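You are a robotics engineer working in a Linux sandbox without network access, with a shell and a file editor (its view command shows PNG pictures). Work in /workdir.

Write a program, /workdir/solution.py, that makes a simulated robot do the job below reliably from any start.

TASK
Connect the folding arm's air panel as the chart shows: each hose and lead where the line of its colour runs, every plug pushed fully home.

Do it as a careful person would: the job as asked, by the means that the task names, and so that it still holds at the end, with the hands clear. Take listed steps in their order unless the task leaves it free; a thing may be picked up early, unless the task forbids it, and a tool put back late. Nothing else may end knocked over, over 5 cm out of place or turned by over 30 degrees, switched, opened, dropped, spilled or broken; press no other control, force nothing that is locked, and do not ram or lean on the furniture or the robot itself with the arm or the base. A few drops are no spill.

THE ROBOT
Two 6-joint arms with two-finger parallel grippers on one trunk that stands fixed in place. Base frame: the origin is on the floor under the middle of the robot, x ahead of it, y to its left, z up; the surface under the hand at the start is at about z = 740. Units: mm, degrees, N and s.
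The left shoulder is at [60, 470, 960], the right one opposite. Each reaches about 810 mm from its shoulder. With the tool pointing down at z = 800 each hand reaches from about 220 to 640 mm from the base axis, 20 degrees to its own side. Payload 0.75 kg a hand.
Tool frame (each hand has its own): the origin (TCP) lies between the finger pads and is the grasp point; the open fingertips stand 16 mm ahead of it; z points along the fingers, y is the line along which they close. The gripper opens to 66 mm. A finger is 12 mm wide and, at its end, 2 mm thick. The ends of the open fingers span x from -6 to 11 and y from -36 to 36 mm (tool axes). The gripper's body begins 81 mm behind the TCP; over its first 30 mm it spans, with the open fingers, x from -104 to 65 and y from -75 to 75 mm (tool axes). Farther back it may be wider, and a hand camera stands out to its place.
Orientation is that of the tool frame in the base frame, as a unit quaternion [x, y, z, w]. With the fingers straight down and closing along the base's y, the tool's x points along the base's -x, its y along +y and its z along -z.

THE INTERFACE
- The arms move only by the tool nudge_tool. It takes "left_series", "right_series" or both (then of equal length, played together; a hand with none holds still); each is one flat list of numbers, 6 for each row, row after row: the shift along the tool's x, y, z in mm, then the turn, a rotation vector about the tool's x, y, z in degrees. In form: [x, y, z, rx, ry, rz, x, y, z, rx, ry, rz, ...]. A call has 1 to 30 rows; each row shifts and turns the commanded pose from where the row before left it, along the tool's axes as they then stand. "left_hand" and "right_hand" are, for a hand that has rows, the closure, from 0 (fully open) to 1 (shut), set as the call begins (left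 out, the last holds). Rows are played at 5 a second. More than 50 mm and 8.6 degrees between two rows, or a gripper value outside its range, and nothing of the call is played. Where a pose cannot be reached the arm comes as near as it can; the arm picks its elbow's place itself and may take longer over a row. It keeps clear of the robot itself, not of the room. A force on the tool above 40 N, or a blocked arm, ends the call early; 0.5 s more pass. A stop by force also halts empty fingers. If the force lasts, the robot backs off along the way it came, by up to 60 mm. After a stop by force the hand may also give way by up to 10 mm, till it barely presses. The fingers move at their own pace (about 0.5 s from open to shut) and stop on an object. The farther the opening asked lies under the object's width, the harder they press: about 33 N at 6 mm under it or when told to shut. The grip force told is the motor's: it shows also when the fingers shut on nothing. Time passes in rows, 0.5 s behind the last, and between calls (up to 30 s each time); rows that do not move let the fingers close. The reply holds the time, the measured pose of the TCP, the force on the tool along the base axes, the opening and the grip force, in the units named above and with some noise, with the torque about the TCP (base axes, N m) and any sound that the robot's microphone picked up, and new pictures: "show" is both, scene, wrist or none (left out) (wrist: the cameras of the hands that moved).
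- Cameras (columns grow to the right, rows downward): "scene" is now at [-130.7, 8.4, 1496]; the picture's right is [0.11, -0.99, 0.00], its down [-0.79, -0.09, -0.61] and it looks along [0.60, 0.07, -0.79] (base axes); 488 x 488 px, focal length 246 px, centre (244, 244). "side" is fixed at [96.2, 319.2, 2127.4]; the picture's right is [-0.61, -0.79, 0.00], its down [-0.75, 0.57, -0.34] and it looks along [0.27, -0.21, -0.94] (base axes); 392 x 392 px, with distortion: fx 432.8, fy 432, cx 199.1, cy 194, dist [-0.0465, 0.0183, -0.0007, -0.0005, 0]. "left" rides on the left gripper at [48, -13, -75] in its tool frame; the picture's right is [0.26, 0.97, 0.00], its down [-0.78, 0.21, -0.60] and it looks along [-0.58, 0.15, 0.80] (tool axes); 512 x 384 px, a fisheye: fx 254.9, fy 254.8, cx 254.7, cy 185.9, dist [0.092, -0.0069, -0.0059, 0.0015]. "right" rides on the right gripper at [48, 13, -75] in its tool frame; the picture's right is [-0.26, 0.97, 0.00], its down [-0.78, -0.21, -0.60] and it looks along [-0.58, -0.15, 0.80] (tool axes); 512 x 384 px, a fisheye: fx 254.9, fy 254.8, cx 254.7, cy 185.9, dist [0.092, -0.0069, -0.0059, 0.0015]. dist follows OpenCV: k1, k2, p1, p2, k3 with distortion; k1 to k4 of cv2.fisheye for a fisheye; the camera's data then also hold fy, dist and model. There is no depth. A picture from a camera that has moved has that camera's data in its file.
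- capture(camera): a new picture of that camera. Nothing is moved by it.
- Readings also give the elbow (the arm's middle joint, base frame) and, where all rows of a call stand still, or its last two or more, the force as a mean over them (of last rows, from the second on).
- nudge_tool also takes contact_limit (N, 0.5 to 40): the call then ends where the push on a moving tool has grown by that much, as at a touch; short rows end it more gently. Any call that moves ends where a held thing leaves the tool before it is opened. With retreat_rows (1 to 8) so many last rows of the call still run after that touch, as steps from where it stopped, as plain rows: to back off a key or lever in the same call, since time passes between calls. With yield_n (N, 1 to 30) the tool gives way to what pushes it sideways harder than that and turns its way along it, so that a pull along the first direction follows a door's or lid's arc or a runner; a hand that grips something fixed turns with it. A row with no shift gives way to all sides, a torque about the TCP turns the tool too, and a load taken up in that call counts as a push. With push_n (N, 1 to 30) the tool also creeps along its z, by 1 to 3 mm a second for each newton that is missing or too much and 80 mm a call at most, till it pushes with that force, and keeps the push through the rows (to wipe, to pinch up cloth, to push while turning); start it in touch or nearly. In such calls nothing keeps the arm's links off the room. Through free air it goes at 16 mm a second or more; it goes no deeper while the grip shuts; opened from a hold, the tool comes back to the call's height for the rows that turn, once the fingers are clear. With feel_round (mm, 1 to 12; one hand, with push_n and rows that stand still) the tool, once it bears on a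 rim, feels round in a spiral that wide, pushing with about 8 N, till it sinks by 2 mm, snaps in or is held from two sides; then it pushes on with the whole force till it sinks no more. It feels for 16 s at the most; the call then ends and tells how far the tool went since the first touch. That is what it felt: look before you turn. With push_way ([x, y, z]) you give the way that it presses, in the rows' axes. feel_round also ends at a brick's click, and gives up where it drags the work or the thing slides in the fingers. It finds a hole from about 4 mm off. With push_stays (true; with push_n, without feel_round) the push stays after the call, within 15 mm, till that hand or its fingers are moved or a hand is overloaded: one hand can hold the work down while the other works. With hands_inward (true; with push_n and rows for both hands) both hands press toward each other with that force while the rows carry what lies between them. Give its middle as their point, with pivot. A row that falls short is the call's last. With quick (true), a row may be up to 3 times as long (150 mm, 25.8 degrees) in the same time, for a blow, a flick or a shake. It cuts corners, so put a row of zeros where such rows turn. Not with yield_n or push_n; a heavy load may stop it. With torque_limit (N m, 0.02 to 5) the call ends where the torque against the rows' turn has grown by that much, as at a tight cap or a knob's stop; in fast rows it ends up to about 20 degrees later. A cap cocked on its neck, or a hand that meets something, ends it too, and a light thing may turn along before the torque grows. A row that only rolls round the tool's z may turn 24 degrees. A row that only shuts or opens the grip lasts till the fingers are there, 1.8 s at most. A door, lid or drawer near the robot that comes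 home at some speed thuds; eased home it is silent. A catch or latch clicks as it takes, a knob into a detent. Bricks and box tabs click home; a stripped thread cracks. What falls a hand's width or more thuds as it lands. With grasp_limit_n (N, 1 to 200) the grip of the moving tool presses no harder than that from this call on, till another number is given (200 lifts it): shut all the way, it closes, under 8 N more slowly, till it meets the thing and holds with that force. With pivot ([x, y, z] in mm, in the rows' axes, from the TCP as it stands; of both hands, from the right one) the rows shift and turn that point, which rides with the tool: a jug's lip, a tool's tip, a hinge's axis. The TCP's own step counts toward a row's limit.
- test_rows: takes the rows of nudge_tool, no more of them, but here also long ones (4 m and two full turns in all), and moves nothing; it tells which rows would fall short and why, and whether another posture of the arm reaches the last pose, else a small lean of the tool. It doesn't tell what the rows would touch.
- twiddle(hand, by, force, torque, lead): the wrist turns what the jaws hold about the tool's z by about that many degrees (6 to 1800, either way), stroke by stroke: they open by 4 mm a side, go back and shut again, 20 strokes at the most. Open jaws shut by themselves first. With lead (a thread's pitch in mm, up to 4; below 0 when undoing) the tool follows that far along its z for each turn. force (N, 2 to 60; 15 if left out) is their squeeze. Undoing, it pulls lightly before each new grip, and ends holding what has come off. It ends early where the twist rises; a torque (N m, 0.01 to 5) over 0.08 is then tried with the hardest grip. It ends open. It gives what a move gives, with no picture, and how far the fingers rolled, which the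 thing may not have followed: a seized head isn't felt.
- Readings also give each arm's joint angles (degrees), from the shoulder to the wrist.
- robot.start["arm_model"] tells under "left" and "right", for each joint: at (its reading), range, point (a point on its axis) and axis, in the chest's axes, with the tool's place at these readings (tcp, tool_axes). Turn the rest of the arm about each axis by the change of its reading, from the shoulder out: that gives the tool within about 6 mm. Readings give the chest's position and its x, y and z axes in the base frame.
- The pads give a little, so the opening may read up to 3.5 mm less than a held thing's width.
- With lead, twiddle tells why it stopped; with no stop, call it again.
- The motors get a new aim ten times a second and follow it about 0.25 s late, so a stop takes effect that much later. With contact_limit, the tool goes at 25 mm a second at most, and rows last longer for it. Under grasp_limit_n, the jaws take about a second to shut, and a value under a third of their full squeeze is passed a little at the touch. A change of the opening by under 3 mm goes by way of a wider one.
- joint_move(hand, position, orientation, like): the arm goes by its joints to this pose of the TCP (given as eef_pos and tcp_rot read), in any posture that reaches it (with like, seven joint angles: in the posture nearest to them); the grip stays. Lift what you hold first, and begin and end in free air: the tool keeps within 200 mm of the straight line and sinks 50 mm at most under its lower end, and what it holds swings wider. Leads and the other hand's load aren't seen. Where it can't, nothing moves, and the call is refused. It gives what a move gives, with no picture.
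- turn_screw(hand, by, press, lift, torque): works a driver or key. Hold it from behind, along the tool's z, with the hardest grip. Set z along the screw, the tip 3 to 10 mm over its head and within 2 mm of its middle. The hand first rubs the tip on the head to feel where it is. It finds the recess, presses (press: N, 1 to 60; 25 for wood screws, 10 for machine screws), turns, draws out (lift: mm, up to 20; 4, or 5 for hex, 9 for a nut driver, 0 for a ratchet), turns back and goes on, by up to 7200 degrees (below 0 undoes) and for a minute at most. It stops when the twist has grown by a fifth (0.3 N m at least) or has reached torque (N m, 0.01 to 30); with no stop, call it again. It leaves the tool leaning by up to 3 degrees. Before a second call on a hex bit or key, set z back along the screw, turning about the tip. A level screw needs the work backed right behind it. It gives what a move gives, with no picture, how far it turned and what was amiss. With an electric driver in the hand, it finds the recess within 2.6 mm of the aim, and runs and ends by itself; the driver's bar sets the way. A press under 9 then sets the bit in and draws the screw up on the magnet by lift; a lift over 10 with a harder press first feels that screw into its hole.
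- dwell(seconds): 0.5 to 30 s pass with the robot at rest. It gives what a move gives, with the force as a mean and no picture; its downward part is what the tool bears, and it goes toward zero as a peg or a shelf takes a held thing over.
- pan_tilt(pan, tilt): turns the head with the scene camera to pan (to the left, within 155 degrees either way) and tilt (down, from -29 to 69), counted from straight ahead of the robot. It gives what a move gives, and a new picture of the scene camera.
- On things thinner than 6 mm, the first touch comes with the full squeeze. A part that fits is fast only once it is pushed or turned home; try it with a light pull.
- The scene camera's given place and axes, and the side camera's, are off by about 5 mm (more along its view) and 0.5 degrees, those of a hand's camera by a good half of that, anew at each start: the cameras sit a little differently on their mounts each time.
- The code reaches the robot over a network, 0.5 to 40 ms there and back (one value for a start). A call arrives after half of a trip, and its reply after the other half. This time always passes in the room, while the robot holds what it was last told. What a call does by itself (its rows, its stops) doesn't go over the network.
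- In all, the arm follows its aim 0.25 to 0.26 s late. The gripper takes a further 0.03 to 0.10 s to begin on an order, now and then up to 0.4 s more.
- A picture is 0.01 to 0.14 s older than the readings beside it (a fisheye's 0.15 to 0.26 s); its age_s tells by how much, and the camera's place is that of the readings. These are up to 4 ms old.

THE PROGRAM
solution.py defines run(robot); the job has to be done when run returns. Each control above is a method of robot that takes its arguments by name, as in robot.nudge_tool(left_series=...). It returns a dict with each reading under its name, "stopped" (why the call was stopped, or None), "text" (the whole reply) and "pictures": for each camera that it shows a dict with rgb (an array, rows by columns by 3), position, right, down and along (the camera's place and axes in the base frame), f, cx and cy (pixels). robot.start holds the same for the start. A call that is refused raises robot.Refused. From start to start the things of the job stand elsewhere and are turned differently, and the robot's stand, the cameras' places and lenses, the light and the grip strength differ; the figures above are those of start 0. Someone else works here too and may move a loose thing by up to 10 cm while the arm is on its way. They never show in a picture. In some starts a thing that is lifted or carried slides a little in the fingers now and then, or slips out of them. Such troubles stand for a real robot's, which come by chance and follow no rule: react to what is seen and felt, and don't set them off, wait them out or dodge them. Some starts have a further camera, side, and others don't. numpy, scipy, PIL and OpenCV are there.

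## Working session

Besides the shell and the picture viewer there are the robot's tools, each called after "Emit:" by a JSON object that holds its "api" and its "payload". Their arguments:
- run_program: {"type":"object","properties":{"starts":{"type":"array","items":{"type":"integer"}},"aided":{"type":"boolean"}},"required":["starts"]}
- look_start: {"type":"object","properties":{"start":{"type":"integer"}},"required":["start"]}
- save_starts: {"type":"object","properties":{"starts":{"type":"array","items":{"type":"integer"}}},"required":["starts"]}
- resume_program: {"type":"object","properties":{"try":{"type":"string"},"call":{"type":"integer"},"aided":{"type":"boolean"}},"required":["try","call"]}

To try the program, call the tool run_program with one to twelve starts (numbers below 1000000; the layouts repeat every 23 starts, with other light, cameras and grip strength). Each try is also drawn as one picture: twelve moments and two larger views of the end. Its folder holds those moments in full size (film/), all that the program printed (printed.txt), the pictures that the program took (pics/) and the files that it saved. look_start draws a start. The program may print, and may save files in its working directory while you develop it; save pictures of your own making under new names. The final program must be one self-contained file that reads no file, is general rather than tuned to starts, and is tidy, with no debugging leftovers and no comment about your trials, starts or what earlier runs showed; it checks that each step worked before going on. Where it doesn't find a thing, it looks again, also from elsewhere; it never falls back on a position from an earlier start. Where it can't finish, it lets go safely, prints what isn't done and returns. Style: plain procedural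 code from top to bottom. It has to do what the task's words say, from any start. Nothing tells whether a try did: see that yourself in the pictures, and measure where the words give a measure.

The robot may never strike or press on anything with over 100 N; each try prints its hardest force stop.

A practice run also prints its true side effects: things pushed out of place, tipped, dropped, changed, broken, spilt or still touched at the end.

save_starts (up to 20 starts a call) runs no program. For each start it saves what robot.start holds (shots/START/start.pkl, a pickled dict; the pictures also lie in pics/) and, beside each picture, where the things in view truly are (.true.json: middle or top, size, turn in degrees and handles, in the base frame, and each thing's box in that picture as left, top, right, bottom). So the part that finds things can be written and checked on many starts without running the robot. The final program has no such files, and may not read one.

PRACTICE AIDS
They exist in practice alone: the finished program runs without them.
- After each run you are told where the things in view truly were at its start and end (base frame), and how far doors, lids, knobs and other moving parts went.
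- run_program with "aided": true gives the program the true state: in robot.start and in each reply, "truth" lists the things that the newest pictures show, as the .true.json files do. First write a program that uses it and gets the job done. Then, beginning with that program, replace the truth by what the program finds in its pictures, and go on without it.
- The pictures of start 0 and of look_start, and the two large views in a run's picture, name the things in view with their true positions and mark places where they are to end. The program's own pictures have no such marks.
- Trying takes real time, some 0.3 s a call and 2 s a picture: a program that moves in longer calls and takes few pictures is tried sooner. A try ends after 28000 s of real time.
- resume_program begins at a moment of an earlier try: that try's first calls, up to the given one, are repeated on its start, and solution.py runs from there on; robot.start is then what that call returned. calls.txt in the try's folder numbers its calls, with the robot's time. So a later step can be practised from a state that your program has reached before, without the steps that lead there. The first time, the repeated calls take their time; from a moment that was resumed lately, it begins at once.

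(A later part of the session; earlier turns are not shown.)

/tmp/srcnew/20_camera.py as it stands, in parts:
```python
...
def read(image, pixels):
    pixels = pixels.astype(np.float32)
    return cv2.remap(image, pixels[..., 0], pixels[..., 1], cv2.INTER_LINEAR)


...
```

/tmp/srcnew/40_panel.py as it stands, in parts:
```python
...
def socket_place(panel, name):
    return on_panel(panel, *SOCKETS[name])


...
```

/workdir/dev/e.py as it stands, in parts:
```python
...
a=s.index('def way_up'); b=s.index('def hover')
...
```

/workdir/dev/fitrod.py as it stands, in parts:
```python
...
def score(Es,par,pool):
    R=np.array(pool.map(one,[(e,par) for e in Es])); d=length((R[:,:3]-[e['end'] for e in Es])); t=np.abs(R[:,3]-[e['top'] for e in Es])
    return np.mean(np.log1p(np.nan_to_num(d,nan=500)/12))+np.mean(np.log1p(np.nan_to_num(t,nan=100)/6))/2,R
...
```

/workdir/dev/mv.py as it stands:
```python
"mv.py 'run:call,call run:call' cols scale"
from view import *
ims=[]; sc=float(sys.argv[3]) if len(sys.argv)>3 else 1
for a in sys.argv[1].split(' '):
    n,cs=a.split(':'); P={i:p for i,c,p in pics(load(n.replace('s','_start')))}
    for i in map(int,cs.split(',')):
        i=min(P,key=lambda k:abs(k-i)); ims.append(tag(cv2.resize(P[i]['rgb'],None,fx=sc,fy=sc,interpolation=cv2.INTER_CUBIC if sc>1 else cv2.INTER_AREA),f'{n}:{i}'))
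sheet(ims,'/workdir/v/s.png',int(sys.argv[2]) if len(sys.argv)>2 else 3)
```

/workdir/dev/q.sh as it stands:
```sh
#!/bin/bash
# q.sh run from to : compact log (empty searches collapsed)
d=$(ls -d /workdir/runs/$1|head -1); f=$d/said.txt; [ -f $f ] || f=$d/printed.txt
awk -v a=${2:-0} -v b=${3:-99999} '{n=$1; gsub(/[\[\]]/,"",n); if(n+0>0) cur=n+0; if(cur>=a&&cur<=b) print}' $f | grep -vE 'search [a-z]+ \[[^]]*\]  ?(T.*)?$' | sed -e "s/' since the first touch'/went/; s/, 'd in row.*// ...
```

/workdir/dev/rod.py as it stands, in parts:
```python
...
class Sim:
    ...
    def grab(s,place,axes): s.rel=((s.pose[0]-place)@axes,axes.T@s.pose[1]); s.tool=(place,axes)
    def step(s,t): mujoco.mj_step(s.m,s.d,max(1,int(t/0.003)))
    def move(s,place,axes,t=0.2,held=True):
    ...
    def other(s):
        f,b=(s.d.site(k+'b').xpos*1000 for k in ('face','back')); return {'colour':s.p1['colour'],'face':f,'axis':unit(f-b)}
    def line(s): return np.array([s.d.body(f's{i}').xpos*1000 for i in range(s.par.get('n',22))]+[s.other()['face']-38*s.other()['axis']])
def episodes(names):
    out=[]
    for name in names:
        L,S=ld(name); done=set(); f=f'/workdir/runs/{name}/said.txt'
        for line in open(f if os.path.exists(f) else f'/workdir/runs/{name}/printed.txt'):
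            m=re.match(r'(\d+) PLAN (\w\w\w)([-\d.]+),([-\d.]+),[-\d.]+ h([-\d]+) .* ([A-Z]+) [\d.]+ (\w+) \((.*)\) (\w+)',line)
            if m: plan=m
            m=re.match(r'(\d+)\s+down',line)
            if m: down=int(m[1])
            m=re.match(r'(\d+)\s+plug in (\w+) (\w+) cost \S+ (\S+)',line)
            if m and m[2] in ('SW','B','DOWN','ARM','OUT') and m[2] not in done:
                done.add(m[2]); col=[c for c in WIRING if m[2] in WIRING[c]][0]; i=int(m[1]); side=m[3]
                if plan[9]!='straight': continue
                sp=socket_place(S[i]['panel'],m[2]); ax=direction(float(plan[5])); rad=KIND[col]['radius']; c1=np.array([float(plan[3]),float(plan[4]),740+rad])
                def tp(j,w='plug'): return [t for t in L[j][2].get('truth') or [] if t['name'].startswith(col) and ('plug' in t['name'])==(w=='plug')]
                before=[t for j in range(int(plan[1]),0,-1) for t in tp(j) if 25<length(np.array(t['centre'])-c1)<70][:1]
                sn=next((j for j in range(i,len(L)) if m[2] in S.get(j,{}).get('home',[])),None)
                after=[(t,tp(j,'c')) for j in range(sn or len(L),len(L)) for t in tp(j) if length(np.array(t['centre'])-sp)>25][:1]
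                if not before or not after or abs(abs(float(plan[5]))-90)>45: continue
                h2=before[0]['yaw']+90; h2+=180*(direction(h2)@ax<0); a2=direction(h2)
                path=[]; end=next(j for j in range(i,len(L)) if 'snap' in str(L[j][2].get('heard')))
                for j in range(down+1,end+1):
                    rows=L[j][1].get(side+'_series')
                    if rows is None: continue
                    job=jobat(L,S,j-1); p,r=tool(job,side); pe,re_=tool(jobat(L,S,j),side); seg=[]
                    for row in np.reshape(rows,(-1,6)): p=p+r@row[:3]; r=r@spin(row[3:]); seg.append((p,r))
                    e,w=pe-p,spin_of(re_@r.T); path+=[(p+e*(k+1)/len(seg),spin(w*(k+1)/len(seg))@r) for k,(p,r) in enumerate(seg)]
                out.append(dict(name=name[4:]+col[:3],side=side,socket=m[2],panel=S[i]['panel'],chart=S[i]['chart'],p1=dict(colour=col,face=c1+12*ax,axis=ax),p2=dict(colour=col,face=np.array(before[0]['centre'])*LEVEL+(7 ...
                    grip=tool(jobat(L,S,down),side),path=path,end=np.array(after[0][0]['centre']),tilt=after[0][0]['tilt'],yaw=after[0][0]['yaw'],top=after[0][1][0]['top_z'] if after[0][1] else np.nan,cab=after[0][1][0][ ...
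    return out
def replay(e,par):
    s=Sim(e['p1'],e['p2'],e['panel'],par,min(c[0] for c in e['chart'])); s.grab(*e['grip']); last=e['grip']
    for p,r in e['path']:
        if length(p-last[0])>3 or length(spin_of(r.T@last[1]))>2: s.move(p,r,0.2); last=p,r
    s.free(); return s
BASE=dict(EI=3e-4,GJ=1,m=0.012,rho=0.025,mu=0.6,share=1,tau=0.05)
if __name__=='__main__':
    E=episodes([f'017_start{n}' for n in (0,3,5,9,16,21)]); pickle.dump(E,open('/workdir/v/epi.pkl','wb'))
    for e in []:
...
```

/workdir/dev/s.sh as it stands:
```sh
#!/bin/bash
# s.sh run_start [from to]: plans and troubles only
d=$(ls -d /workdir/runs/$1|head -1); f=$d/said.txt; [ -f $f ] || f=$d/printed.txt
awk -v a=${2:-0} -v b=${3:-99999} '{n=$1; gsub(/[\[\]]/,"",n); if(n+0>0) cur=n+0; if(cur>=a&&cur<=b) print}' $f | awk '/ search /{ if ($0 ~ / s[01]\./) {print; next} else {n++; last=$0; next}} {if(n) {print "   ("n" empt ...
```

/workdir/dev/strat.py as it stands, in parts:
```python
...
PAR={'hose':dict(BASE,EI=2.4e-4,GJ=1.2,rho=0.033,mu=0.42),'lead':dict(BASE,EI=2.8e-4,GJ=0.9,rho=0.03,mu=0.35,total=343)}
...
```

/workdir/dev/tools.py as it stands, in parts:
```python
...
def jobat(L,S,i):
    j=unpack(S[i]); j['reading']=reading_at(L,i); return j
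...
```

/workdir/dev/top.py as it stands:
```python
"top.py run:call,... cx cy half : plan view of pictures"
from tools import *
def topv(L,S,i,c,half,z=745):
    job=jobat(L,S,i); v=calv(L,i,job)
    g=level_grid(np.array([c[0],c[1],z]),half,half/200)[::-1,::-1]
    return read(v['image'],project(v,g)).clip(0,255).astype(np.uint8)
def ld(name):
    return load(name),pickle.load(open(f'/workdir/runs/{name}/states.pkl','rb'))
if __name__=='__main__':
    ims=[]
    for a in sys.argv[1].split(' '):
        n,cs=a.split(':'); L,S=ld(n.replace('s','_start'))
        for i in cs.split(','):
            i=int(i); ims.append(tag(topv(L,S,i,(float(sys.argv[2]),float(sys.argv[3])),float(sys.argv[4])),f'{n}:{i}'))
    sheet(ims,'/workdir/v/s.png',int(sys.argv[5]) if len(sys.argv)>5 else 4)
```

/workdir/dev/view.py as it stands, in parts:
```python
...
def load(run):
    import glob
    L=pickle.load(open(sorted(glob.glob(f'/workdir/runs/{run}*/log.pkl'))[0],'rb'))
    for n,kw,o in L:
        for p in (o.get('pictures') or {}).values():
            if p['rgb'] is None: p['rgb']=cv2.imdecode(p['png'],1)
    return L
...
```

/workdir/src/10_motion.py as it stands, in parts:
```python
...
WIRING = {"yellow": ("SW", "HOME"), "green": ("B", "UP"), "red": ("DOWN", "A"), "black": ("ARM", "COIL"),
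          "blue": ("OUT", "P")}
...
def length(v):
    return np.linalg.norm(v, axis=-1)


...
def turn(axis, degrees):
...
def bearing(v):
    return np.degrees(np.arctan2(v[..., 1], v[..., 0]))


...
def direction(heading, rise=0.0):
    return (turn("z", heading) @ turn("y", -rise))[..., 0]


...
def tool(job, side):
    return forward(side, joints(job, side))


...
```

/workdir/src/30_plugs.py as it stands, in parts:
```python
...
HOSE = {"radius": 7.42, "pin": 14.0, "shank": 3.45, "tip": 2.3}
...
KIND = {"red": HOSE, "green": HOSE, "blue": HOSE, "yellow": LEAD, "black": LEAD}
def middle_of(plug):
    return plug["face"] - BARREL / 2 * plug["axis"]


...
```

View /workdir/v/s.png

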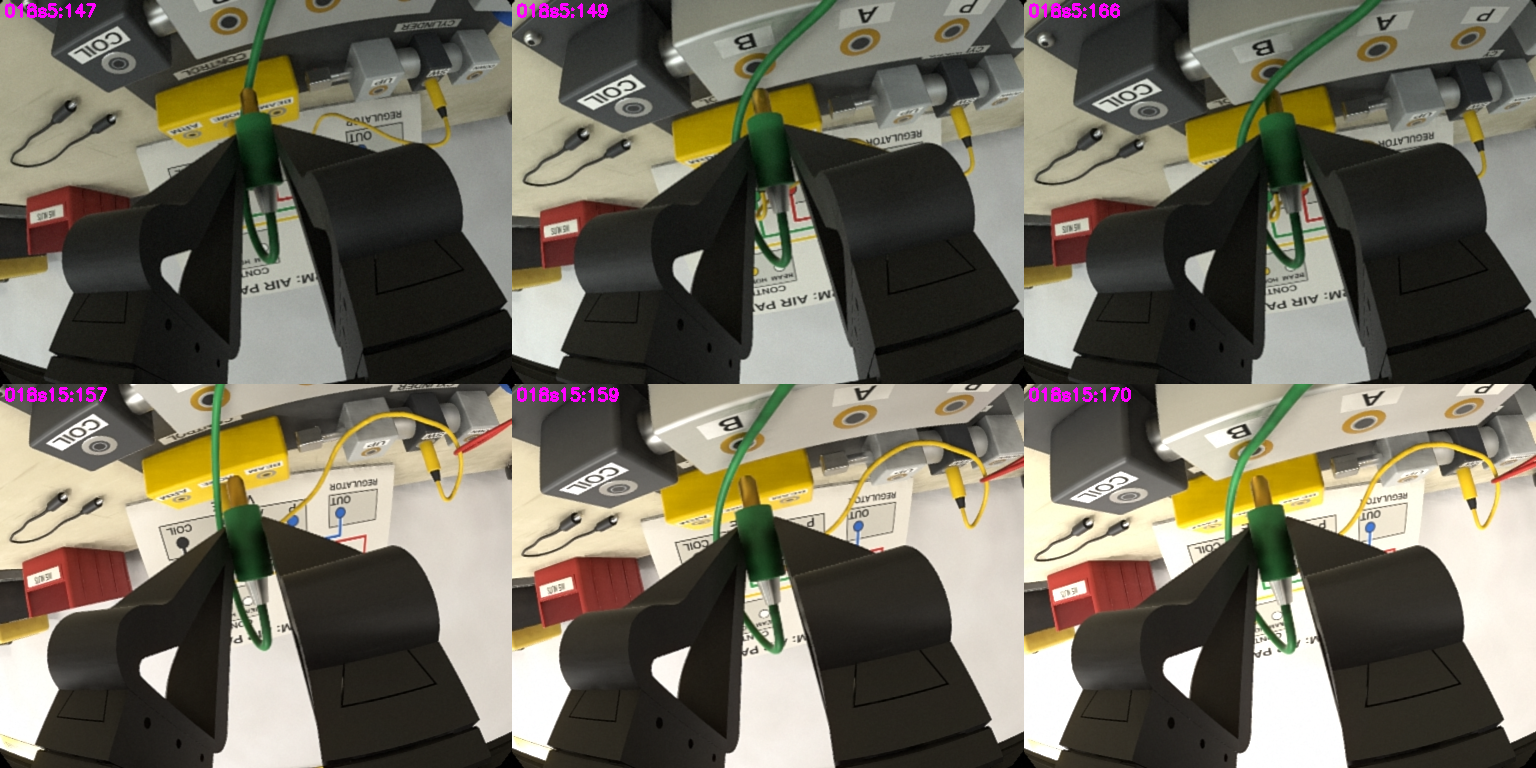

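```bash
cd /workdir/dev; python3 - <<'E'
s=open('rod.py').read()
s=s.replace("if plan[9]!='straight': continue","if plan[9]!='straight' or col in seen: continue\n                about=float(plan[8].split(',')[0])")
s=s.replace("            if m: plan=m\n","            if m: plan=m\n            if ' missed' in line: seen.add([c for c in WIRING if c.startswith(plan[2])][0])\n").replace("done=set(); f=","done=set(); seen=set(); f=")
s=s.replace("h2=before[0]['yaw']+90; h2+=180*(direction(h2)@ax<0); a2=direction(h2)","a2=ax")
s=s.replace("path=[]; end=next(j for j in range(i,len(L)) if 'snap' in str(L[j][2].get('heard')))","path=[]; end=next(j for j in range(i,len(L)) if 'snap' in str(L[j][2].get('heard')))\n                if end-i>30: continue")
s=s.replace("                    if rows is None: continue\n","                    if L[j][0]=='dwell': path.append(2.5)\n                    if rows is None: continue\n")
s=s.replace("for k,(p,r) in enumerate(seg)]\n","for k,(p,r) in enumerate(seg)]+[0.5]*(len(seg)>4)\n")
s=s.replace("grip=tool(jobat(L,S,down),side),","about=about,grip=tool(jobat(L,S,down),side),")
s=s.replace("s.grab(*e['grip']); last=e['grip']\n    for p,r in e['path']:\n","R=turn('z',-e['about']); c=middle_of(e['p1']); s.grab(c+R@(e['grip'][0]-c),R@e['grip'][1]); s.move(*e['grip'],0.3); last=e['grip']\n    for x in e['path']:\n        if np.isscalar(x): s.step(x); continue\n        p,r=x\n")
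s=s.replace("for n in (0,3,5,9,16,21)]);","for n in (0,3,5,9,16,21)]+[f'018_start{n}' for n in (1,4,5,8,12,15,17,20)]);").replace("name=name[4:]+col[:3]","name=name[1:3]+'s'+name[9:]+col[:3]")
open('rod.py','w').write(s)
E
python3 rod.py; cat > s3.py <<'E'
from fitrod import *
from strat import PAR
pool=Pool(2)
for kind in PAR:
    Es=[e for e in E if (KIND[e['p1']['colour']] is HOSE)==(kind=='hose') and e['name'][:2]=='18']
    for e,r in sorted(zip(Es,score(Es,PAR[kind],pool)[1]),key=lambda x:x[0]['name'][-3:]):
        sp=socket_place(e['panel'],e['socket']); print(e['name'],'rear' if e['p1']['face'][0]>e['p2']['face'][0] else 'FRONT','real b%.0f d%.0f top%.0f | sim b%.0f d%.0f top%.0f'%(bearing(e['end']-sp),length((e['end']-sp)[:2]),e['top'],bearing(r[:3]-sp),length((r[:3]-sp)[:2]),r[3]),'cable mid',(e['cab']-sp)[:2].round() if e['cab'] else None)
E
python3 s3.py 2>&1 | grep -v -i WARN
```

```text
18s1blu rear real b152 d156 top844 | sim b121 d205 top850 cable mid [ 4. 73.]
18s5blu rear real b107 d181 top853 | sim b121 d164 top853 cable mid [35. 66.]
18s8blu rear real b132 d165 top845 | sim b124 d192 top849 cable mid [19. 67.]
18s12blu rear real b96 d196 top848 | sim b119 d186 top851 cable mid [50. 64.]
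18s15blu rear real b121 d178 top844 | sim b124 d177 top840 cable mid [30. 71.]
18s17blu rear real b100 d213 top845 | sim b128 d190 top848 cable mid [43. 81.]
18s1gre rear real b172 d230 top841 | sim b169 d116 top852 cable mid [-62.  56.]
18s4gre rear real b-174 d225 top846 | sim b-179 d141 top850 cable mid [-56. -15.]
18s8gre rear real b153 d233 top843 | sim b171 d112 top854 cable mid [-45.  60.]
18s12gre rear real b147 d227 top843 | sim b167 d107 top852 cable mid [-33.  63.]
18s17gre rear real b156 d107 top848 | sim b172 d107 top851 cable mid [  5. -40.]
18s20gre rear real b-174 d234 top848 | sim b178 d116 top855 cable mid [-63. -31.]
18s1red rear real b90 d235 top845 | sim b105 d237 top854 cable mid [49. 90.]
18s4red rear real b59 d177 top860 | sim b106 d238 top854 cable mid [-6. 99.]
18s5red FRONT real b75 d231 top844 | sim b88 d146 top864 cable mid [65. 68.]
18s8red rear real b78 d226 top844 | sim b107 d240 top850 cable mid [62. 66.]
18s12red rear real b81 d198 top844 | sim b110 d235 top849 cable mid [72. 57.]
18s15red FRONT real b-157 d69 top857 | sim b105 d198 top848 cable mid [ 17. -73.]
18s17red rear real b125 d105 top845 | sim b105 d245 top852 cable mid [54. 52.]
18s1bla rear real b-147 d152 top844 | sim b-105 d204 top855 cable mid [ 13. -50.]
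18s4bla rear real b-162 d164 top844 | sim b-102 d234 top853 cable mid [-10. -60.]
18s5bla rear real b-172 d204 top844 | sim b-104 d238 top852 cable mid [-50. -59.]
18s8bla rear real b-173 d171 top845 | sim b-100 d238 top855 cable mid [-26. -58.]
18s12bla rear real b-96 d146 top845 | sim b-102 d230 top853 cable mid [ 67. -43.]
18s15bla rear real b-177 d170 top845 | sim b-101 d219 top854 cable mid [-28. -54.]
18s17bla rear real b-162 d203 top843 | sim b-101 d229 top852 cable mid [-38. -70.]
18s20bla rear real b-157 d159 top845 | sim b-102 d231 top858 cable mid [ -5. -70.]
18s1yel rear real b86 d196 top846 | sim b83 d208 top858 cable mid [60. 69.]
18s4yel rear real b76 d233 top844 | sim b82 d213 top878 cable mid [70. 75.]
18s5yel rear real b74 d206 top845 | sim b90 d232 top864 cable mid [66. 52.]
18s8yel rear real b62 d231 top846 | sim b89 d221 top860 cable mid [77. 48.]
18s12yel rear real b93 d210 top845 | sim b78 d222 top855 cable mid [55. 75.]
18s15yel rear real b84 d171 top841 | sim b87 d218 top857 cable mid [ 49. 121.]
18s17yel FRONT real b-2 d276 top845 | sim b59 d138 top853 cable mid [111.  35.]
18s20yel rear real b110 d167 top844 | sim b89 d211 top858 cable mid [42. 49.]
```

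```bash
cd /workdir/dev; cat > fitrod3.py <<'E'
from rod import *
from multiprocessing import Pool
E=pickle.load(open('/workdir/v/epi.pkl','rb'))
def one(a):
    e,par=a; s=replay(e,par); o=s.other(); l=s.line(); return np.r_[o['face']-12*o['axis'],l[:,2].max()+2.6,l.mean(0)]
def score(Es,par,pool):
    R=np.array(pool.map(one,[(e,par) for e in Es],1)); d=length((R[:,:3]-[e['end'] for e in Es])); t=np.abs(R[:,3]-[e['top'] for e in Es]); c=length(R[:,4:]-[e['cab'] for e in Es])
    f=lambda x,s:np.mean(np.log1p(np.nan_to_num(x,nan=500)/s))
    return f(d,15)+f(t,5)/2+f(c,10),R
if __name__=='__main__':
  rng=np.random.default_rng(0); pool=Pool(2)
  keys=['EI','GJ','m','mu','share']
  for kind,names in (('hose','17s3blu 17s9blu 17s3gre 17s0gre 17s5red 18s1blu 18s12blu 18s1gre 18s8gre 18s1red 18s8red 18s12red'),('lead','17s0bla 17s9bla 17s21bla 17s3yel 17s9yel 17s16yel 18s4bla 18s8bla 18s17bla 18s4yel 18s8yel 18s17yel')):
    Es=[e for e in E if e['name'] in names.split()]; res=[]; t0=time.time()
    while time.time()-t0<540:
        if len(res)<35: par=dict(BASE,rho=0.03,EI=np.exp(rng.uniform(np.log(3e-5),np.log(4e-4))),GJ=np.exp(rng.uniform(-1.5,1)),m=np.exp(rng.uniform(np.log(0.003),np.log(0.025))),mu=rng.uniform(0.25,1),share=rng.choice([1,1,rng.uniform(0,1)]))
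        else:
            par=dict(sorted(res,key=lambda r:r[0])[rng.integers(4)][1]); sd=rng.choice([.15,.3])
            for k in keys[:4]: par[k]*=np.exp(sd*rng.normal())
            par['share']=float(np.clip(par['share']+sd*.5*rng.normal(),0,1))
        res.append((score(Es,par,pool)[0],par))
    res.sort(key=lambda r:r[0]); pickle.dump(res,open(f'/workdir/v/{kind}par.pkl','wb')); print(kind,len(res))
    for c,p in res[:6]: print('%.2f'%c,{k:float('%.3g'%p[k]) for k in keys})
    for e,r in zip(Es,score(Es,res[0][1],pool)[1]): print(e['name'],(r[:2]-e['end'][:2]).round(),(r[3]-e['top']).round(),(r[4:]-e['cab']).round(),flush=True)
E
(python3 fitrod3.py > /workdir/v/fit3.txt 2>&1 &); cd ..; dev/s.sh 018_start20 0 9999 125; for s in 1 4 12; do dev/s.sh 018_start$s | grep -v -E "SNAP|PLAN"; done; cat runs/018_start*/said.txt | awk '/PLAN/{s=$0; sub(/.*\(/,"(",s); sub(/\).*/,")",s)} / down /{d=$0; sub(/.* down/,"",d); getline; if($0~/passed|left the/) print s,d,"STOP"; else if ($0~/held/) print s,d,$3,$4,$9,$10}' | grep -v "^(0, 0" | sort | sed 's/  */ /g'
```

```text
47 PLAN yel639.7,391.3,745.9 h-91 r-2 s0.68 SW 3.9 left (20, 0, 37) straight t 81.6
70 SNAP 16
76 PLAN yel517.9,370.7,746.7 h138 r-1 s0.85 HOME 10.5 left (0, 0, 29) straight t 126.5
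98 SNAP 16
106 PLAN gre337.7,-134.4,746.7 h70 r-1 s0.66 B 3.4 right (20, 0, 45) straight t 166.4
130 SNAP 19
138 PLAN gre234.7,14.0,747.5 h171 r2 s0.68 UP 4.8 left (20, 0, 37) straight t 216.8
158 SNAP 16
164 PLAN red539.8,399.6,747.8 h-72 r1 s0.82 DOWN 3.0 left (0, 0, 45) straight t 252.2
 [196] the held thing left the tool
204 PLAN red514.2,448.3,747.7 h138 r1 s0.79 DOWN 4.9 left (0, 0, 29) straight t 308.7
 [238] the force on the tool passed its limit at 40 N
243 PLAN red579.3,260.2,793.2 h120 r3 s0.59 DOWN 17.6 left (-38, -12, 22) straight t 363.4
 (1 empty) 251 search red [660. 210. 740.] T547,457,748/90 T579,250,797/2
251 PLAN red538.6,468.7,747.6 h96 r0 s0.82 DOWN 4.0 left (-20, 0, 45) straight t 378.3
 (1 empty) 326 search red [539. 467. 740.] T648,315,748/90 T580,250,798/1
330 PLAN red643.7,329.5,746.8 h32 r-2 s0.58 DOWN 7.5 left (0, 0, 22) straight t 474.8
373 PLAN red489.3,403.2,746.9 h65 r1 s0.84 DOWN 4.1 left (-20, 0, 45) straight t 539.9
478 PLAN bla594.2,-174.4,746.4 h123 r-0 s0.82 ARM 7.6 right (-38, 0, 37) straight t 678.3
502 SNAP 16
 (1 empty) 508 search black [ 528. -196. 740.] T440,-98,747/90 T580,-46,798/2
510 PLAN bla442.3,-105.9,758.6 h-175 r32 s0.70 COIL 23.1 right (0, -12, -10) lean bla511.7,-161.0,746.4 h-30 r0 s0.00 t 725.4
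514 PLAN bla443.1,-96.1,746.3 h168 r-0 s0.74 COIL 5.9 right (-38, 0, 37) straight t 732.2
 (16 empty) 574 search black [660. 210. 740.] T440,-98,747/90 T580,-46,798/2
578 PLAN bla633.4,-598.7,760.8 h86 r-11 s0.54 COIL 4.0 right (-20, 0, 37) straight t 853.7
 (12 empty) 606 search black [420. 0. 740.] T440,-98,747/90 T580,-46,798/2
608 PLAN bla444.1,-86.7,746.2 h168 r-1 s0.74 COIL 7.0 right (-38, 0, 45) straight t 905.2
 (4 empty) 626 search black [550. 0. 740.] T440,-98,747/90 T580,-46,798/2
630 PLAN bla442.6,-105.1,757.8 h-176 r32 s0.73 COIL 23.4 right (20, -12, -10) lean bla511.7,-161.0,746.4 h-30 r0 s0.00 t 953.
632 PLAN bla440.1,-94.4,745.1 h167 r-3 s0.86 COIL 6.4 right (-20, 0, 29) straight t 956.0
638 PLAN blu350.6,256.2,747.9 h-104 r1 s0.82 OUT 1.5 left (0, 0, 37) straight t 967.3
648 missed 0.0 T305,261,748/90 T345,251,748/90
653 PLAN blu344.4,259.1,747.2 h-106 r-0 s0.78 OUT 1.6 left (0, 0, 45) straight t 990.5
679 SNAP 19
685 PLAN blu311.0,270.8,746.7 h-171 r-1 s0.81 P 2.1 left (20, 0, 37) straight t 1035.9
 [692] the force on the tool passed its limit at 40 N
692 missed 24.7 T312,262,747/90 T457,200,797/2
698 PLAN blu310.6,268.5,746.6 h-159 r-0 s0.55 P 1.4 left (0, 0, 37) straight t 1053.4
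719 SNAP 19
 [297] the force on the tool passed its limit at 46 N
297 missed 19.0 T308,175,748/90 T337,200,747/90
(-20, -12, 29) [-2.5 -3.7 6.6] F[-14. 6. 14.] STOP
(-20, 0, 29) [-0.7 -0.6 -0.6] F[-13. 6. 9.] along 26.2 a 61.3
(-20, 0, 37) [ 1.2 -0.1 -0.3] F[-8. 2. 6.] along 24.3 a 54.0
(-20, 0, 37) [-0.2 0.9 -0.1] F[-2. 2. 11.] along 25.3 a 52.5
(-20, 0, 37) [-0.6 -0.2 0.4] F[-14. -4. 9.] along 26.1 a 52.4
(-20, 0, 37) [-0.8 -0.4 1. ] F[-7. 1. 9.] along 24.5 a 52.6
(-20, 0, 37) [-0.9 -0.5 3.5] F[-9. -4. 12.] along 23.9 a 51.9
(-20, 0, 37) [0.2 0.7 1.5] F[-5. 8. 9.] along 22.4 a 53.8
(-20, 0, 37) [0.2 1.8 1.2] F[-10. -3. 12.] along 28.5 a 52.0
(-20, 0, 37) [0.7 1.1 2.3] F[-8. -8. 9.] along 25.5 a 57.1
(-20, 0, 37) [1. 1.2 0.8] F[-2. 4. 12.] STOP
(-20, 0, 37) [1.1 1.4 0.3] F[-5. 5. 10.] along 22.4 a 54.7
(-20, 0, 45) [ 0.4 1. -1.7] F[-6. 2. 7.] along 25.0 a 43.7
(-20, 0, 45) [ 2.5 1.2 -2.8] F[3. 2. 2.] along 23.4 a 41.9
(-20, 0, 45) [ 2.6 0.7 -1.4] F[-7. 2. 7.] along 23.4 a 45.9
(-20, 0, 5) [0.1 0.4 0.6] F[ -7. -12. 10.] along 24.2 a 51.7
(-20, 0, 5) [1.3 3.4 7.4] F[-5. -9. 16.] T377,2,754/90 T580,43,798/0 along 24.6 a 51.2
(-38, -12, 29) [-0.7 -0.9 3.7] F[-8. 0. 11.] along 26.5 a 56.1
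(-38, -12, 37) [ 1.1 -0.6 2.2] F[-10. 5. 11.] along 29.4 a 46.3
(-38, 0, 29) [-0.2 -0.5 -0.2] F[ 6. -3. 8.] along 25.3 a 57.4
(-38, 0, 29) [-0.4 -0.3 0.3] F[ 3. -1. 9.] along 21.8 a 58.5
(-38, 0, 29) [-1.4 0.2 3. ] F[-3. -1. 12.] STOP
(-38, 0, 37) [-0. -0.5 0.3] F[-7. -3. 10.] along 26.5 a 53.6
(-38, 0, 37) [-1. -0.2 1. ] F[-11. 2. 11.] along 26.7 a 53.1
(-38, 0, 45) [-1.5 -0.6 4.3] F[-2. -6. 16.] along 16.8 a 45.9
(180, 0, 5) [ 0.7 1.1 -1.5] F[-3. 1. 7.] along 14.3 a -95.2
(20, 0, 22) [ 0.4 -0. 5.2] F[-10. -5. 16.] STOP
(20, 0, 22) [-0.6 0.7 0.4] F[-3. 2. 9.] along 22.1 a 68.1
(20, 0, 29) [ 1.1 -0.9 -0.4] F[-10. 3. 8.] along 24.1 a 62.6
(20, 0, 29) [-0.6 0.6 2.1] F[-3. -0. 15.] along 22.9 a 60.9
(20, 0, 29) [0.1 0.5 3.6] F[ 1. 2. 12.] STOP
(20, 0, 37) [ 0.2 -0.3 -0. ] F[-16. 2. 11.] along 26.9 a 52.4
(20, 0, 37) [-0. 0.3 -0.3] F[-8. 3. 9.] along 25.6 a 52.6
(20, 0, 37) [-0.2 0.4 1.9] F[-1. 6. 9.] along 23.8 a 55.6
(20, 0, 37) [-0.4 -1.6 1.9] F[-3. 1. 13.] along 25.1 a 53.6
(20, 0, 37) [-0.5 0. -0.2] F[ 1. -0. 8.] along 25.3 a 56.8
(20, 0, 37) [-0.5 -0.7 0.1] F[ 4. 1. 11.] STOP
(20, 0, 37) [-0.6 0.4 -0.2] F[-6. 2. 6.] along 21.4 a 52.9
(20, 0, 37) [-0.7 0.4 1.7] F[ 2. 3. 10.] along 21.6 a 56.0
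(20, 0, 37) [-0.7 1.5 1.9] F[-4. 2. 10.] along 25.0 a 55.4
(20, 0, 37) [-1.1 0.1 -1.2] F[-7. 6. 6.] along 23.6 a 57.0
(20, 0, 37) [-1.5 0.1 -0.5] F[-4. 5. 6.] along 23.7 a 54.8
(20, 0, 37) [-1.7 -1.6 1.2] F[-3. 3. 10.] along 26.3 a 52.7
(20, 0, 37) [0.1 0.4 0. ] F[-7. 2. 6.] along 22.5 a 57.4
(20, 0, 37) [0.4 0.8 0.4] F[-10. -0. 9.] along 25.4 a 51.0
(20, 0, 45) [ 0.6 -0.7 0.7] F[ 0. -1. 9.] along 25.3 a 43.4
(38, 0, 22) [-0.3 -0.5 5.6] F[-14. -7. 19.] STOP
(38, 0, 29) [0.1 1.8 4.9] F[-2. 0. 12.] STOP
(38, 0, 37) [-0.5 0.7 2.5] F[ 2. 1. 10.] STOP
(38, 0, 37) [-0.6 -1.2 -0.5] F[-9. 0. 6.] along 28.0 a 52.7
(38, 0, 37) [-1. 0.8 -1.2] F[-4. 6. 6.] along 20.6 a 53.5
(38, 0, 37) [-1.4 0.8 0.8] F[-4. 8. 9.] along 26.1 a 51.3
(38, 12, 37) [-0.6 1. 1.2] F[-13. 3. 10.] along 28.9 a 48.8
(38, 12, 5) [ 0.4 -0.3 -0.5] F[-1. -2. 6.] T367,50,747/92 T580,143,798/1 along 27.4 a 40.0
(38, 12, 5) [ 2.4 -1.9 -1.3] F[-3. -2. 13.] along 19.5 a 77.6
```

```bash
cd /workdir/dev; python3 - <<'E'
from top import *
for n,i in ((5,83),(5,298),(5,553),(5,567),(5,580),(4,297),(20,692),(15,255)):
    L,S=ld(f'018_start{n}'); side='left' if 'left_series' in L[i][1] else 'right'; a,b=L[i-1][2],L[i][2]; ax=tool(jobat(L,S,i-1),side)[1]
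    print(n,i,'open',a[side+'_opening'],b[side+'_opening'],'F tool',np.array(b[side+'_contact_force'])@ax,'Fz',b[side+'_contact_force'][2],'moved',np.array(b[side+'_eef_pos'])-a[side+'_eef_pos'],b['stopped'][-150:] if n==4 else '')
E
python3 mv.py "018s5:80,295,550 018s4:294 018s20:689 018s5:434" 3 1
```

```text
5 83 open 43.7 14.2 F tool [ 0.45  0.39 -1.57] Fz 1.6 moved [-1.1  1.8 -0.1] 
5 298 open 45.7 28.6 F tool [ 0.07 -0.53 -0.78] Fz 0.7 moved [-3.3  0.1 -0.8] 
5 553 open 35.6 28.6 F tool [ 0.12  4.43 -0.41] Fz 0.3 moved [-2.1 -0.9  0.1] 
5 567 open 34.6 11.5 F tool [-0.26 -4.07 -4.65] Fz 4.3 moved [-3.4 -2.2 -0.8] 
5 580 open 43.2 31.1 F tool [-0.19  0.7  -0.01] Fz -0.1 moved [-3.5 -3.2 -0.4] 
4 297 open 37.2 19.0 F tool [ 0.2   0.2  -2.53] Fz 2.1 moved [-7.6 -2.9  0. ] n row 1 (left hand): the force on the tool passed its limit at 46 N (the readings are from after the stop); the commanded pose is now the measured one
20 692 open 36.5 24.7 F tool [-0.02 -0.74 -1.16] Fz 0.9 moved [ 0.  -0.2  0.2] 
15 255 open 31.4 13.4 F tool [-0.34 -0.32  0.27] Fz -0.4 moved [-1.7  0.3  0.1] 
```

View /workdir/v/s.png

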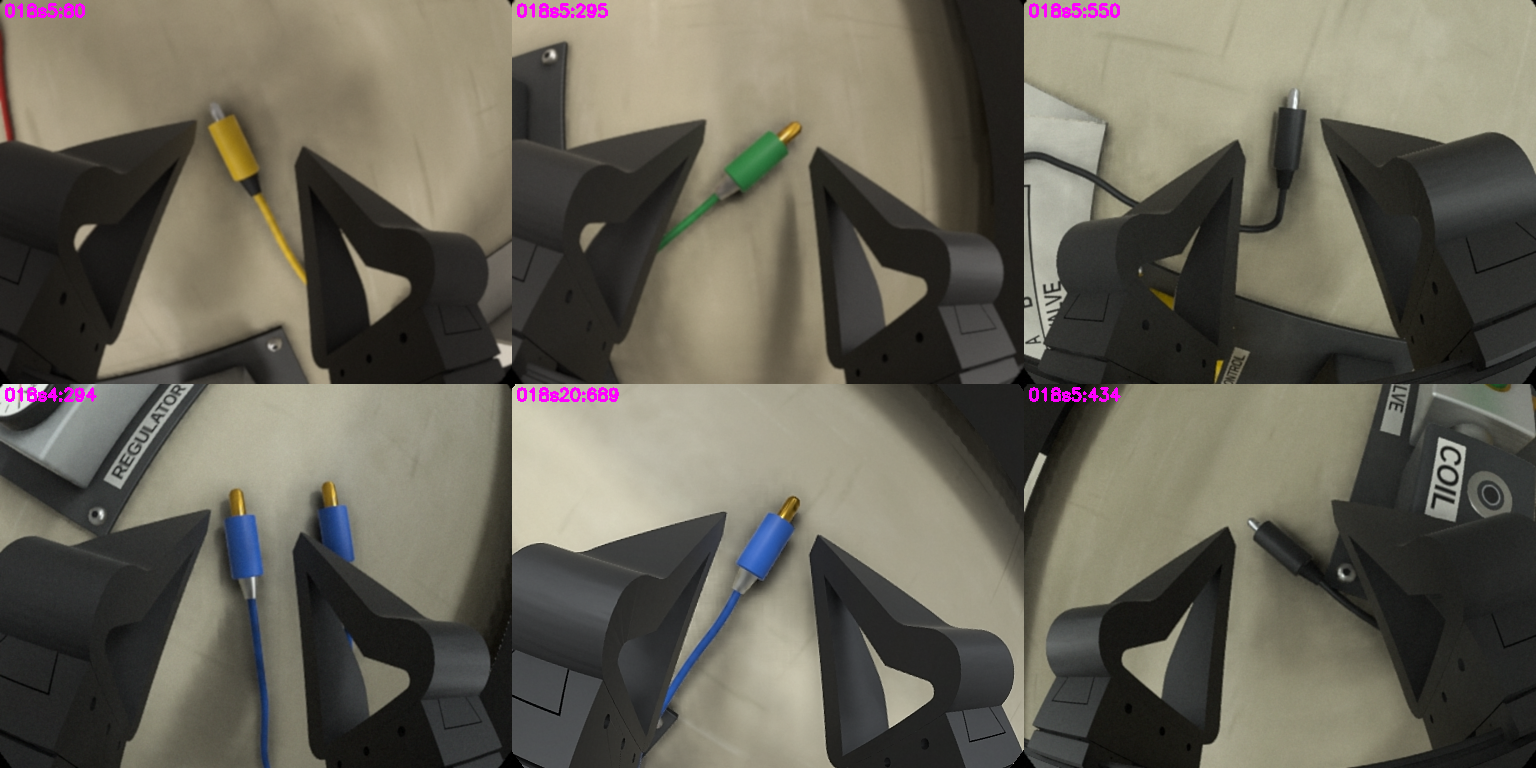

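```bash
cd /workdir; dev/q.sh 018_start20 172 243 110 | grep -v -E "socket|near|over"; cd dev;  python3 mv.py "018s20:178,180,213,215,243 018s15:359" 3 1
```

```text
173 held along 23.9 perp -5.5 y 1.5 a 45.7 s0.88 o13.4 T544,390,799/90 Ta45
173 plug in DOWN left cost 1.5 8.0
173 trail [518.7 482. 0. ] -30.0 0.15475119572721677 0.5388216043754264
178 held along 23.2 perp -5.3 y 0.7 a 47.5 s0.73 o13.4 T579,247,853/1
180 held along 23.2 perp -5.3 y 0.6 a 47.2 s0.83 o13.4 T584,247,827/1
183 dab [ 0.7 -0.2 4.6]
185 push 9 [-1.7 0.1 -5.5] F[ 2. -2. 7.] 
186 push 13 [-2.3 0.2 -8.1] F[ 4. -1. 10.] 
187 push 16 [-2.3 0.2 -8.4] F[ 5. -1. 13.] 
188 push 19 [-2.3 0.1 -9.1] F[ 1. -1. 18.] 
189 push 22 [-2.3 0.2 -9.6] F[ 5. -2. 18.] 
190 push 25 [ -2.1 0.3 -10.2] F[ 3. 0. 20.] 
191 push 28 [ -2. 0.4 -11. ] F[ 5. -1. 26.] 
192 push 31 [ -4.3 0.3 -20.2] F[ 7. -4. 26.] 
193 push 33 [ -4.2 0.3 -20.3] F[-2. 4. 29.] 
 [196] the held thing left the tool; the commanded pose is now the measured {'d in row 1 (left hand)': 'the he
200 search red [539. 401. 740.] red514.2,448.3,747.7 h138 r1 s0.79 T521,438,748/90 T581,250,800/2
202 search red [550. 420. 740.] red515.4,449.0,747.2 h137 r-0 s0.82 T521,438,748/90 T581,250,800/2
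204 search red [420. 420. 740.] red514.2,450.1,747.5 h138 r0 s0.76 T521,438,748/90 T581,250,800/2
204 PLAN red514.2,448.3,747.7 h138 r1 s0.79 DOWN 4.9 left (0, 0, 29) straight None t 308.7
212 down [ 0.7 -1.5 -0. ] F[-7. 2. 8.]
215 held along 22.1 perp -7.1 y 0.5 a 60.9 s0.81 o13.8 T522,438,798/91 Ta60
215 plug in DOWN left cost 3.5 -40.0
215 trail [518.7 482. 0. ] -30.0 0.21355883996833946 0.398899501884875
220 held along 21.3 perp -7.7 y 0.4 a 65.9 s0.72 o13.7 T581,250,855/3
222 held along 20.8 perp -8.3 y 0.6 a 67.3 s0.70 o13.7 T588,249,851/1
 [224] None {'heard': 'snap'}
225 dab [ 7.6 5.5 20.6]
227 push 9 [ 7.7 6.4 20.7] F[ 0. -1. 10.] 
228 push 13 [ 7.6 6.5 20.6] F[ 2. -1. 11.] 
229 push 16 [ 7.7 6.7 20.4] F[ 2. 0. 15.] 
233 held along 11.0 perp -9.2 y 0.7 a 81.2 s0.44 o13.8 T583,252,839/21
237 set down [-2.8 1.4 -0.6] F[-12. 2. 14.] T551,455,747/90 T579,250,797/2
 [238] the force on the tool passed its limit at 40 N (the readings are from {'d in row 1 (left hand)': 'the f
243 search red [550. 460. 740.] red538.9,467.3,747.5 h96 r1 s0.83 red579.3,260.2,793.2 h120 r3 s0.59 T547,457,
243 PLAN red579.3,260.2,793.2 h120 r3 s0.59 DOWN 17.6 left (-38, -12, 22) straight None t 363.4
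```

View /workdir/v/s.png

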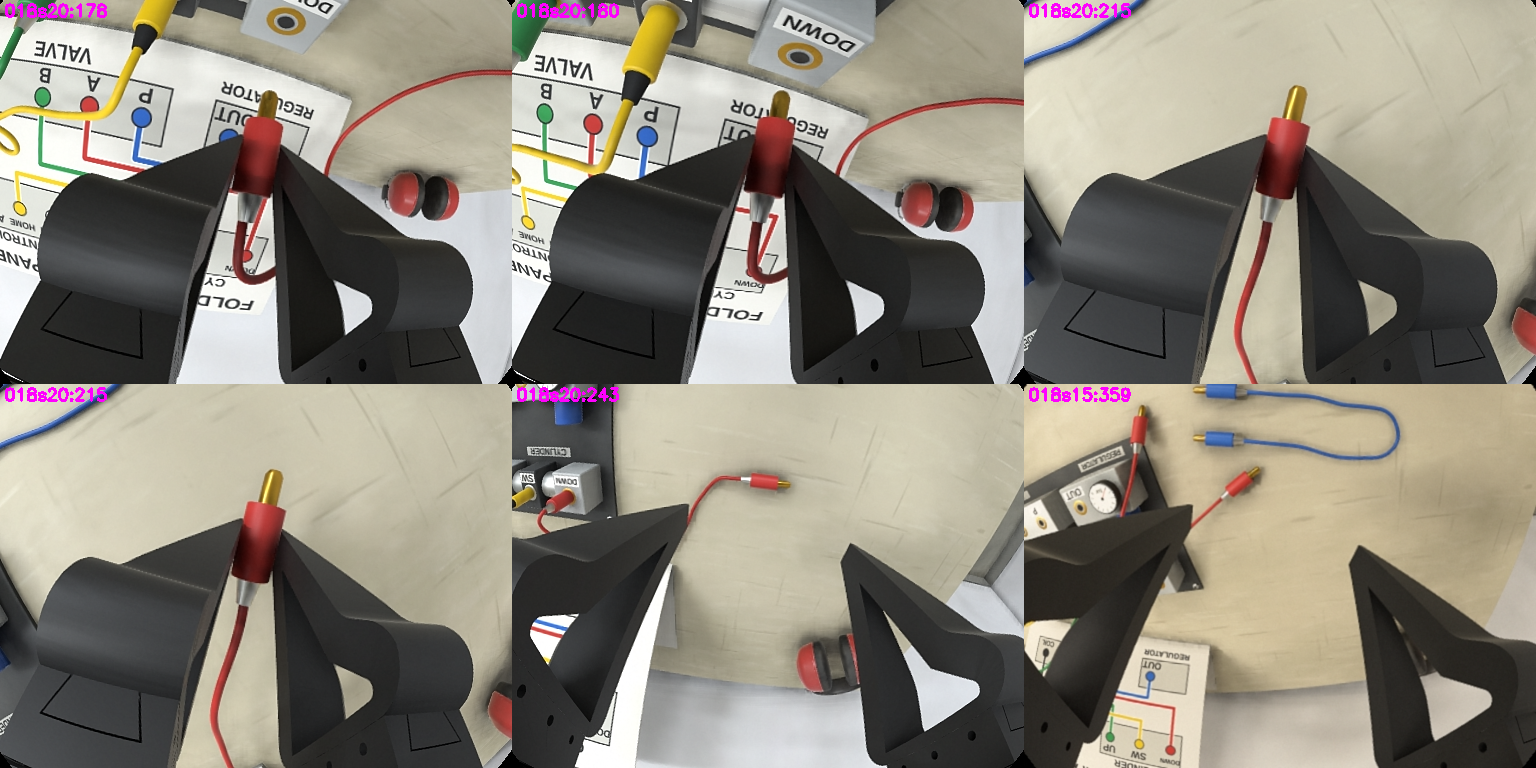

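```bash
cd /workdir; ls; ls dev dev/src 2>/dev/null | head -100; wc -l src/*.py dev/src/*.py 2>/dev/null; cat dev/v/fit3.txt v/fit3.txt 2>/dev/null | tail -30; ps aux | grep -c fitrod3
```

```text
__pycache__
dev
old
pics
runs
shots
solution.py
src
start0
v
dev:
a1.py
a2.py
a3.py
b.sh
ba0.py
cal.py
cal2.py
cam.py
col.py
crop.py
e.py
e1.py
ed.py
ex1.py
ex2.py
ex3.py
ex4.py
ex5.py
ex6.py
exl.py
exlib.py
fitrod.py
fitrod2.py
fitrod3.py
jm.py
lay.py
mkheld.py
mklay.py
mkloose.py
mv.py
p.sh
pan.py
pl.py
q.sh
rec.py
rod.py
s.sh
s1.py
s2.py
s3.py
strat.py
t1.py
t10.py
t11.py
t12.py
t13.py
t14.py
t15.py
t16.py
t17.py
t18.py
t19.py
t2.py
t20.py
t21.py
t22.py
t23.py
t24.py
t25.py
t26.py
t27.py
t28.py
t3.py
t30.py
t31.py
t32.py
t33.py
t34.py
t35.py
t4.py
t5.py
t6.py
t7.py
t8.py
t9.py
tools.py
top.py
view.py
world.py
x1.py
  252 src/10_motion.py
  104 src/20_camera.py
  191 src/30_plugs.py
  123 src/40_panel.py
   84 src/50_room.py
  140 src/60_survey.py
  152 src/70_plan.py
  189 src/80_handle.py
  107 src/90_job.py
 1342 total
4
```

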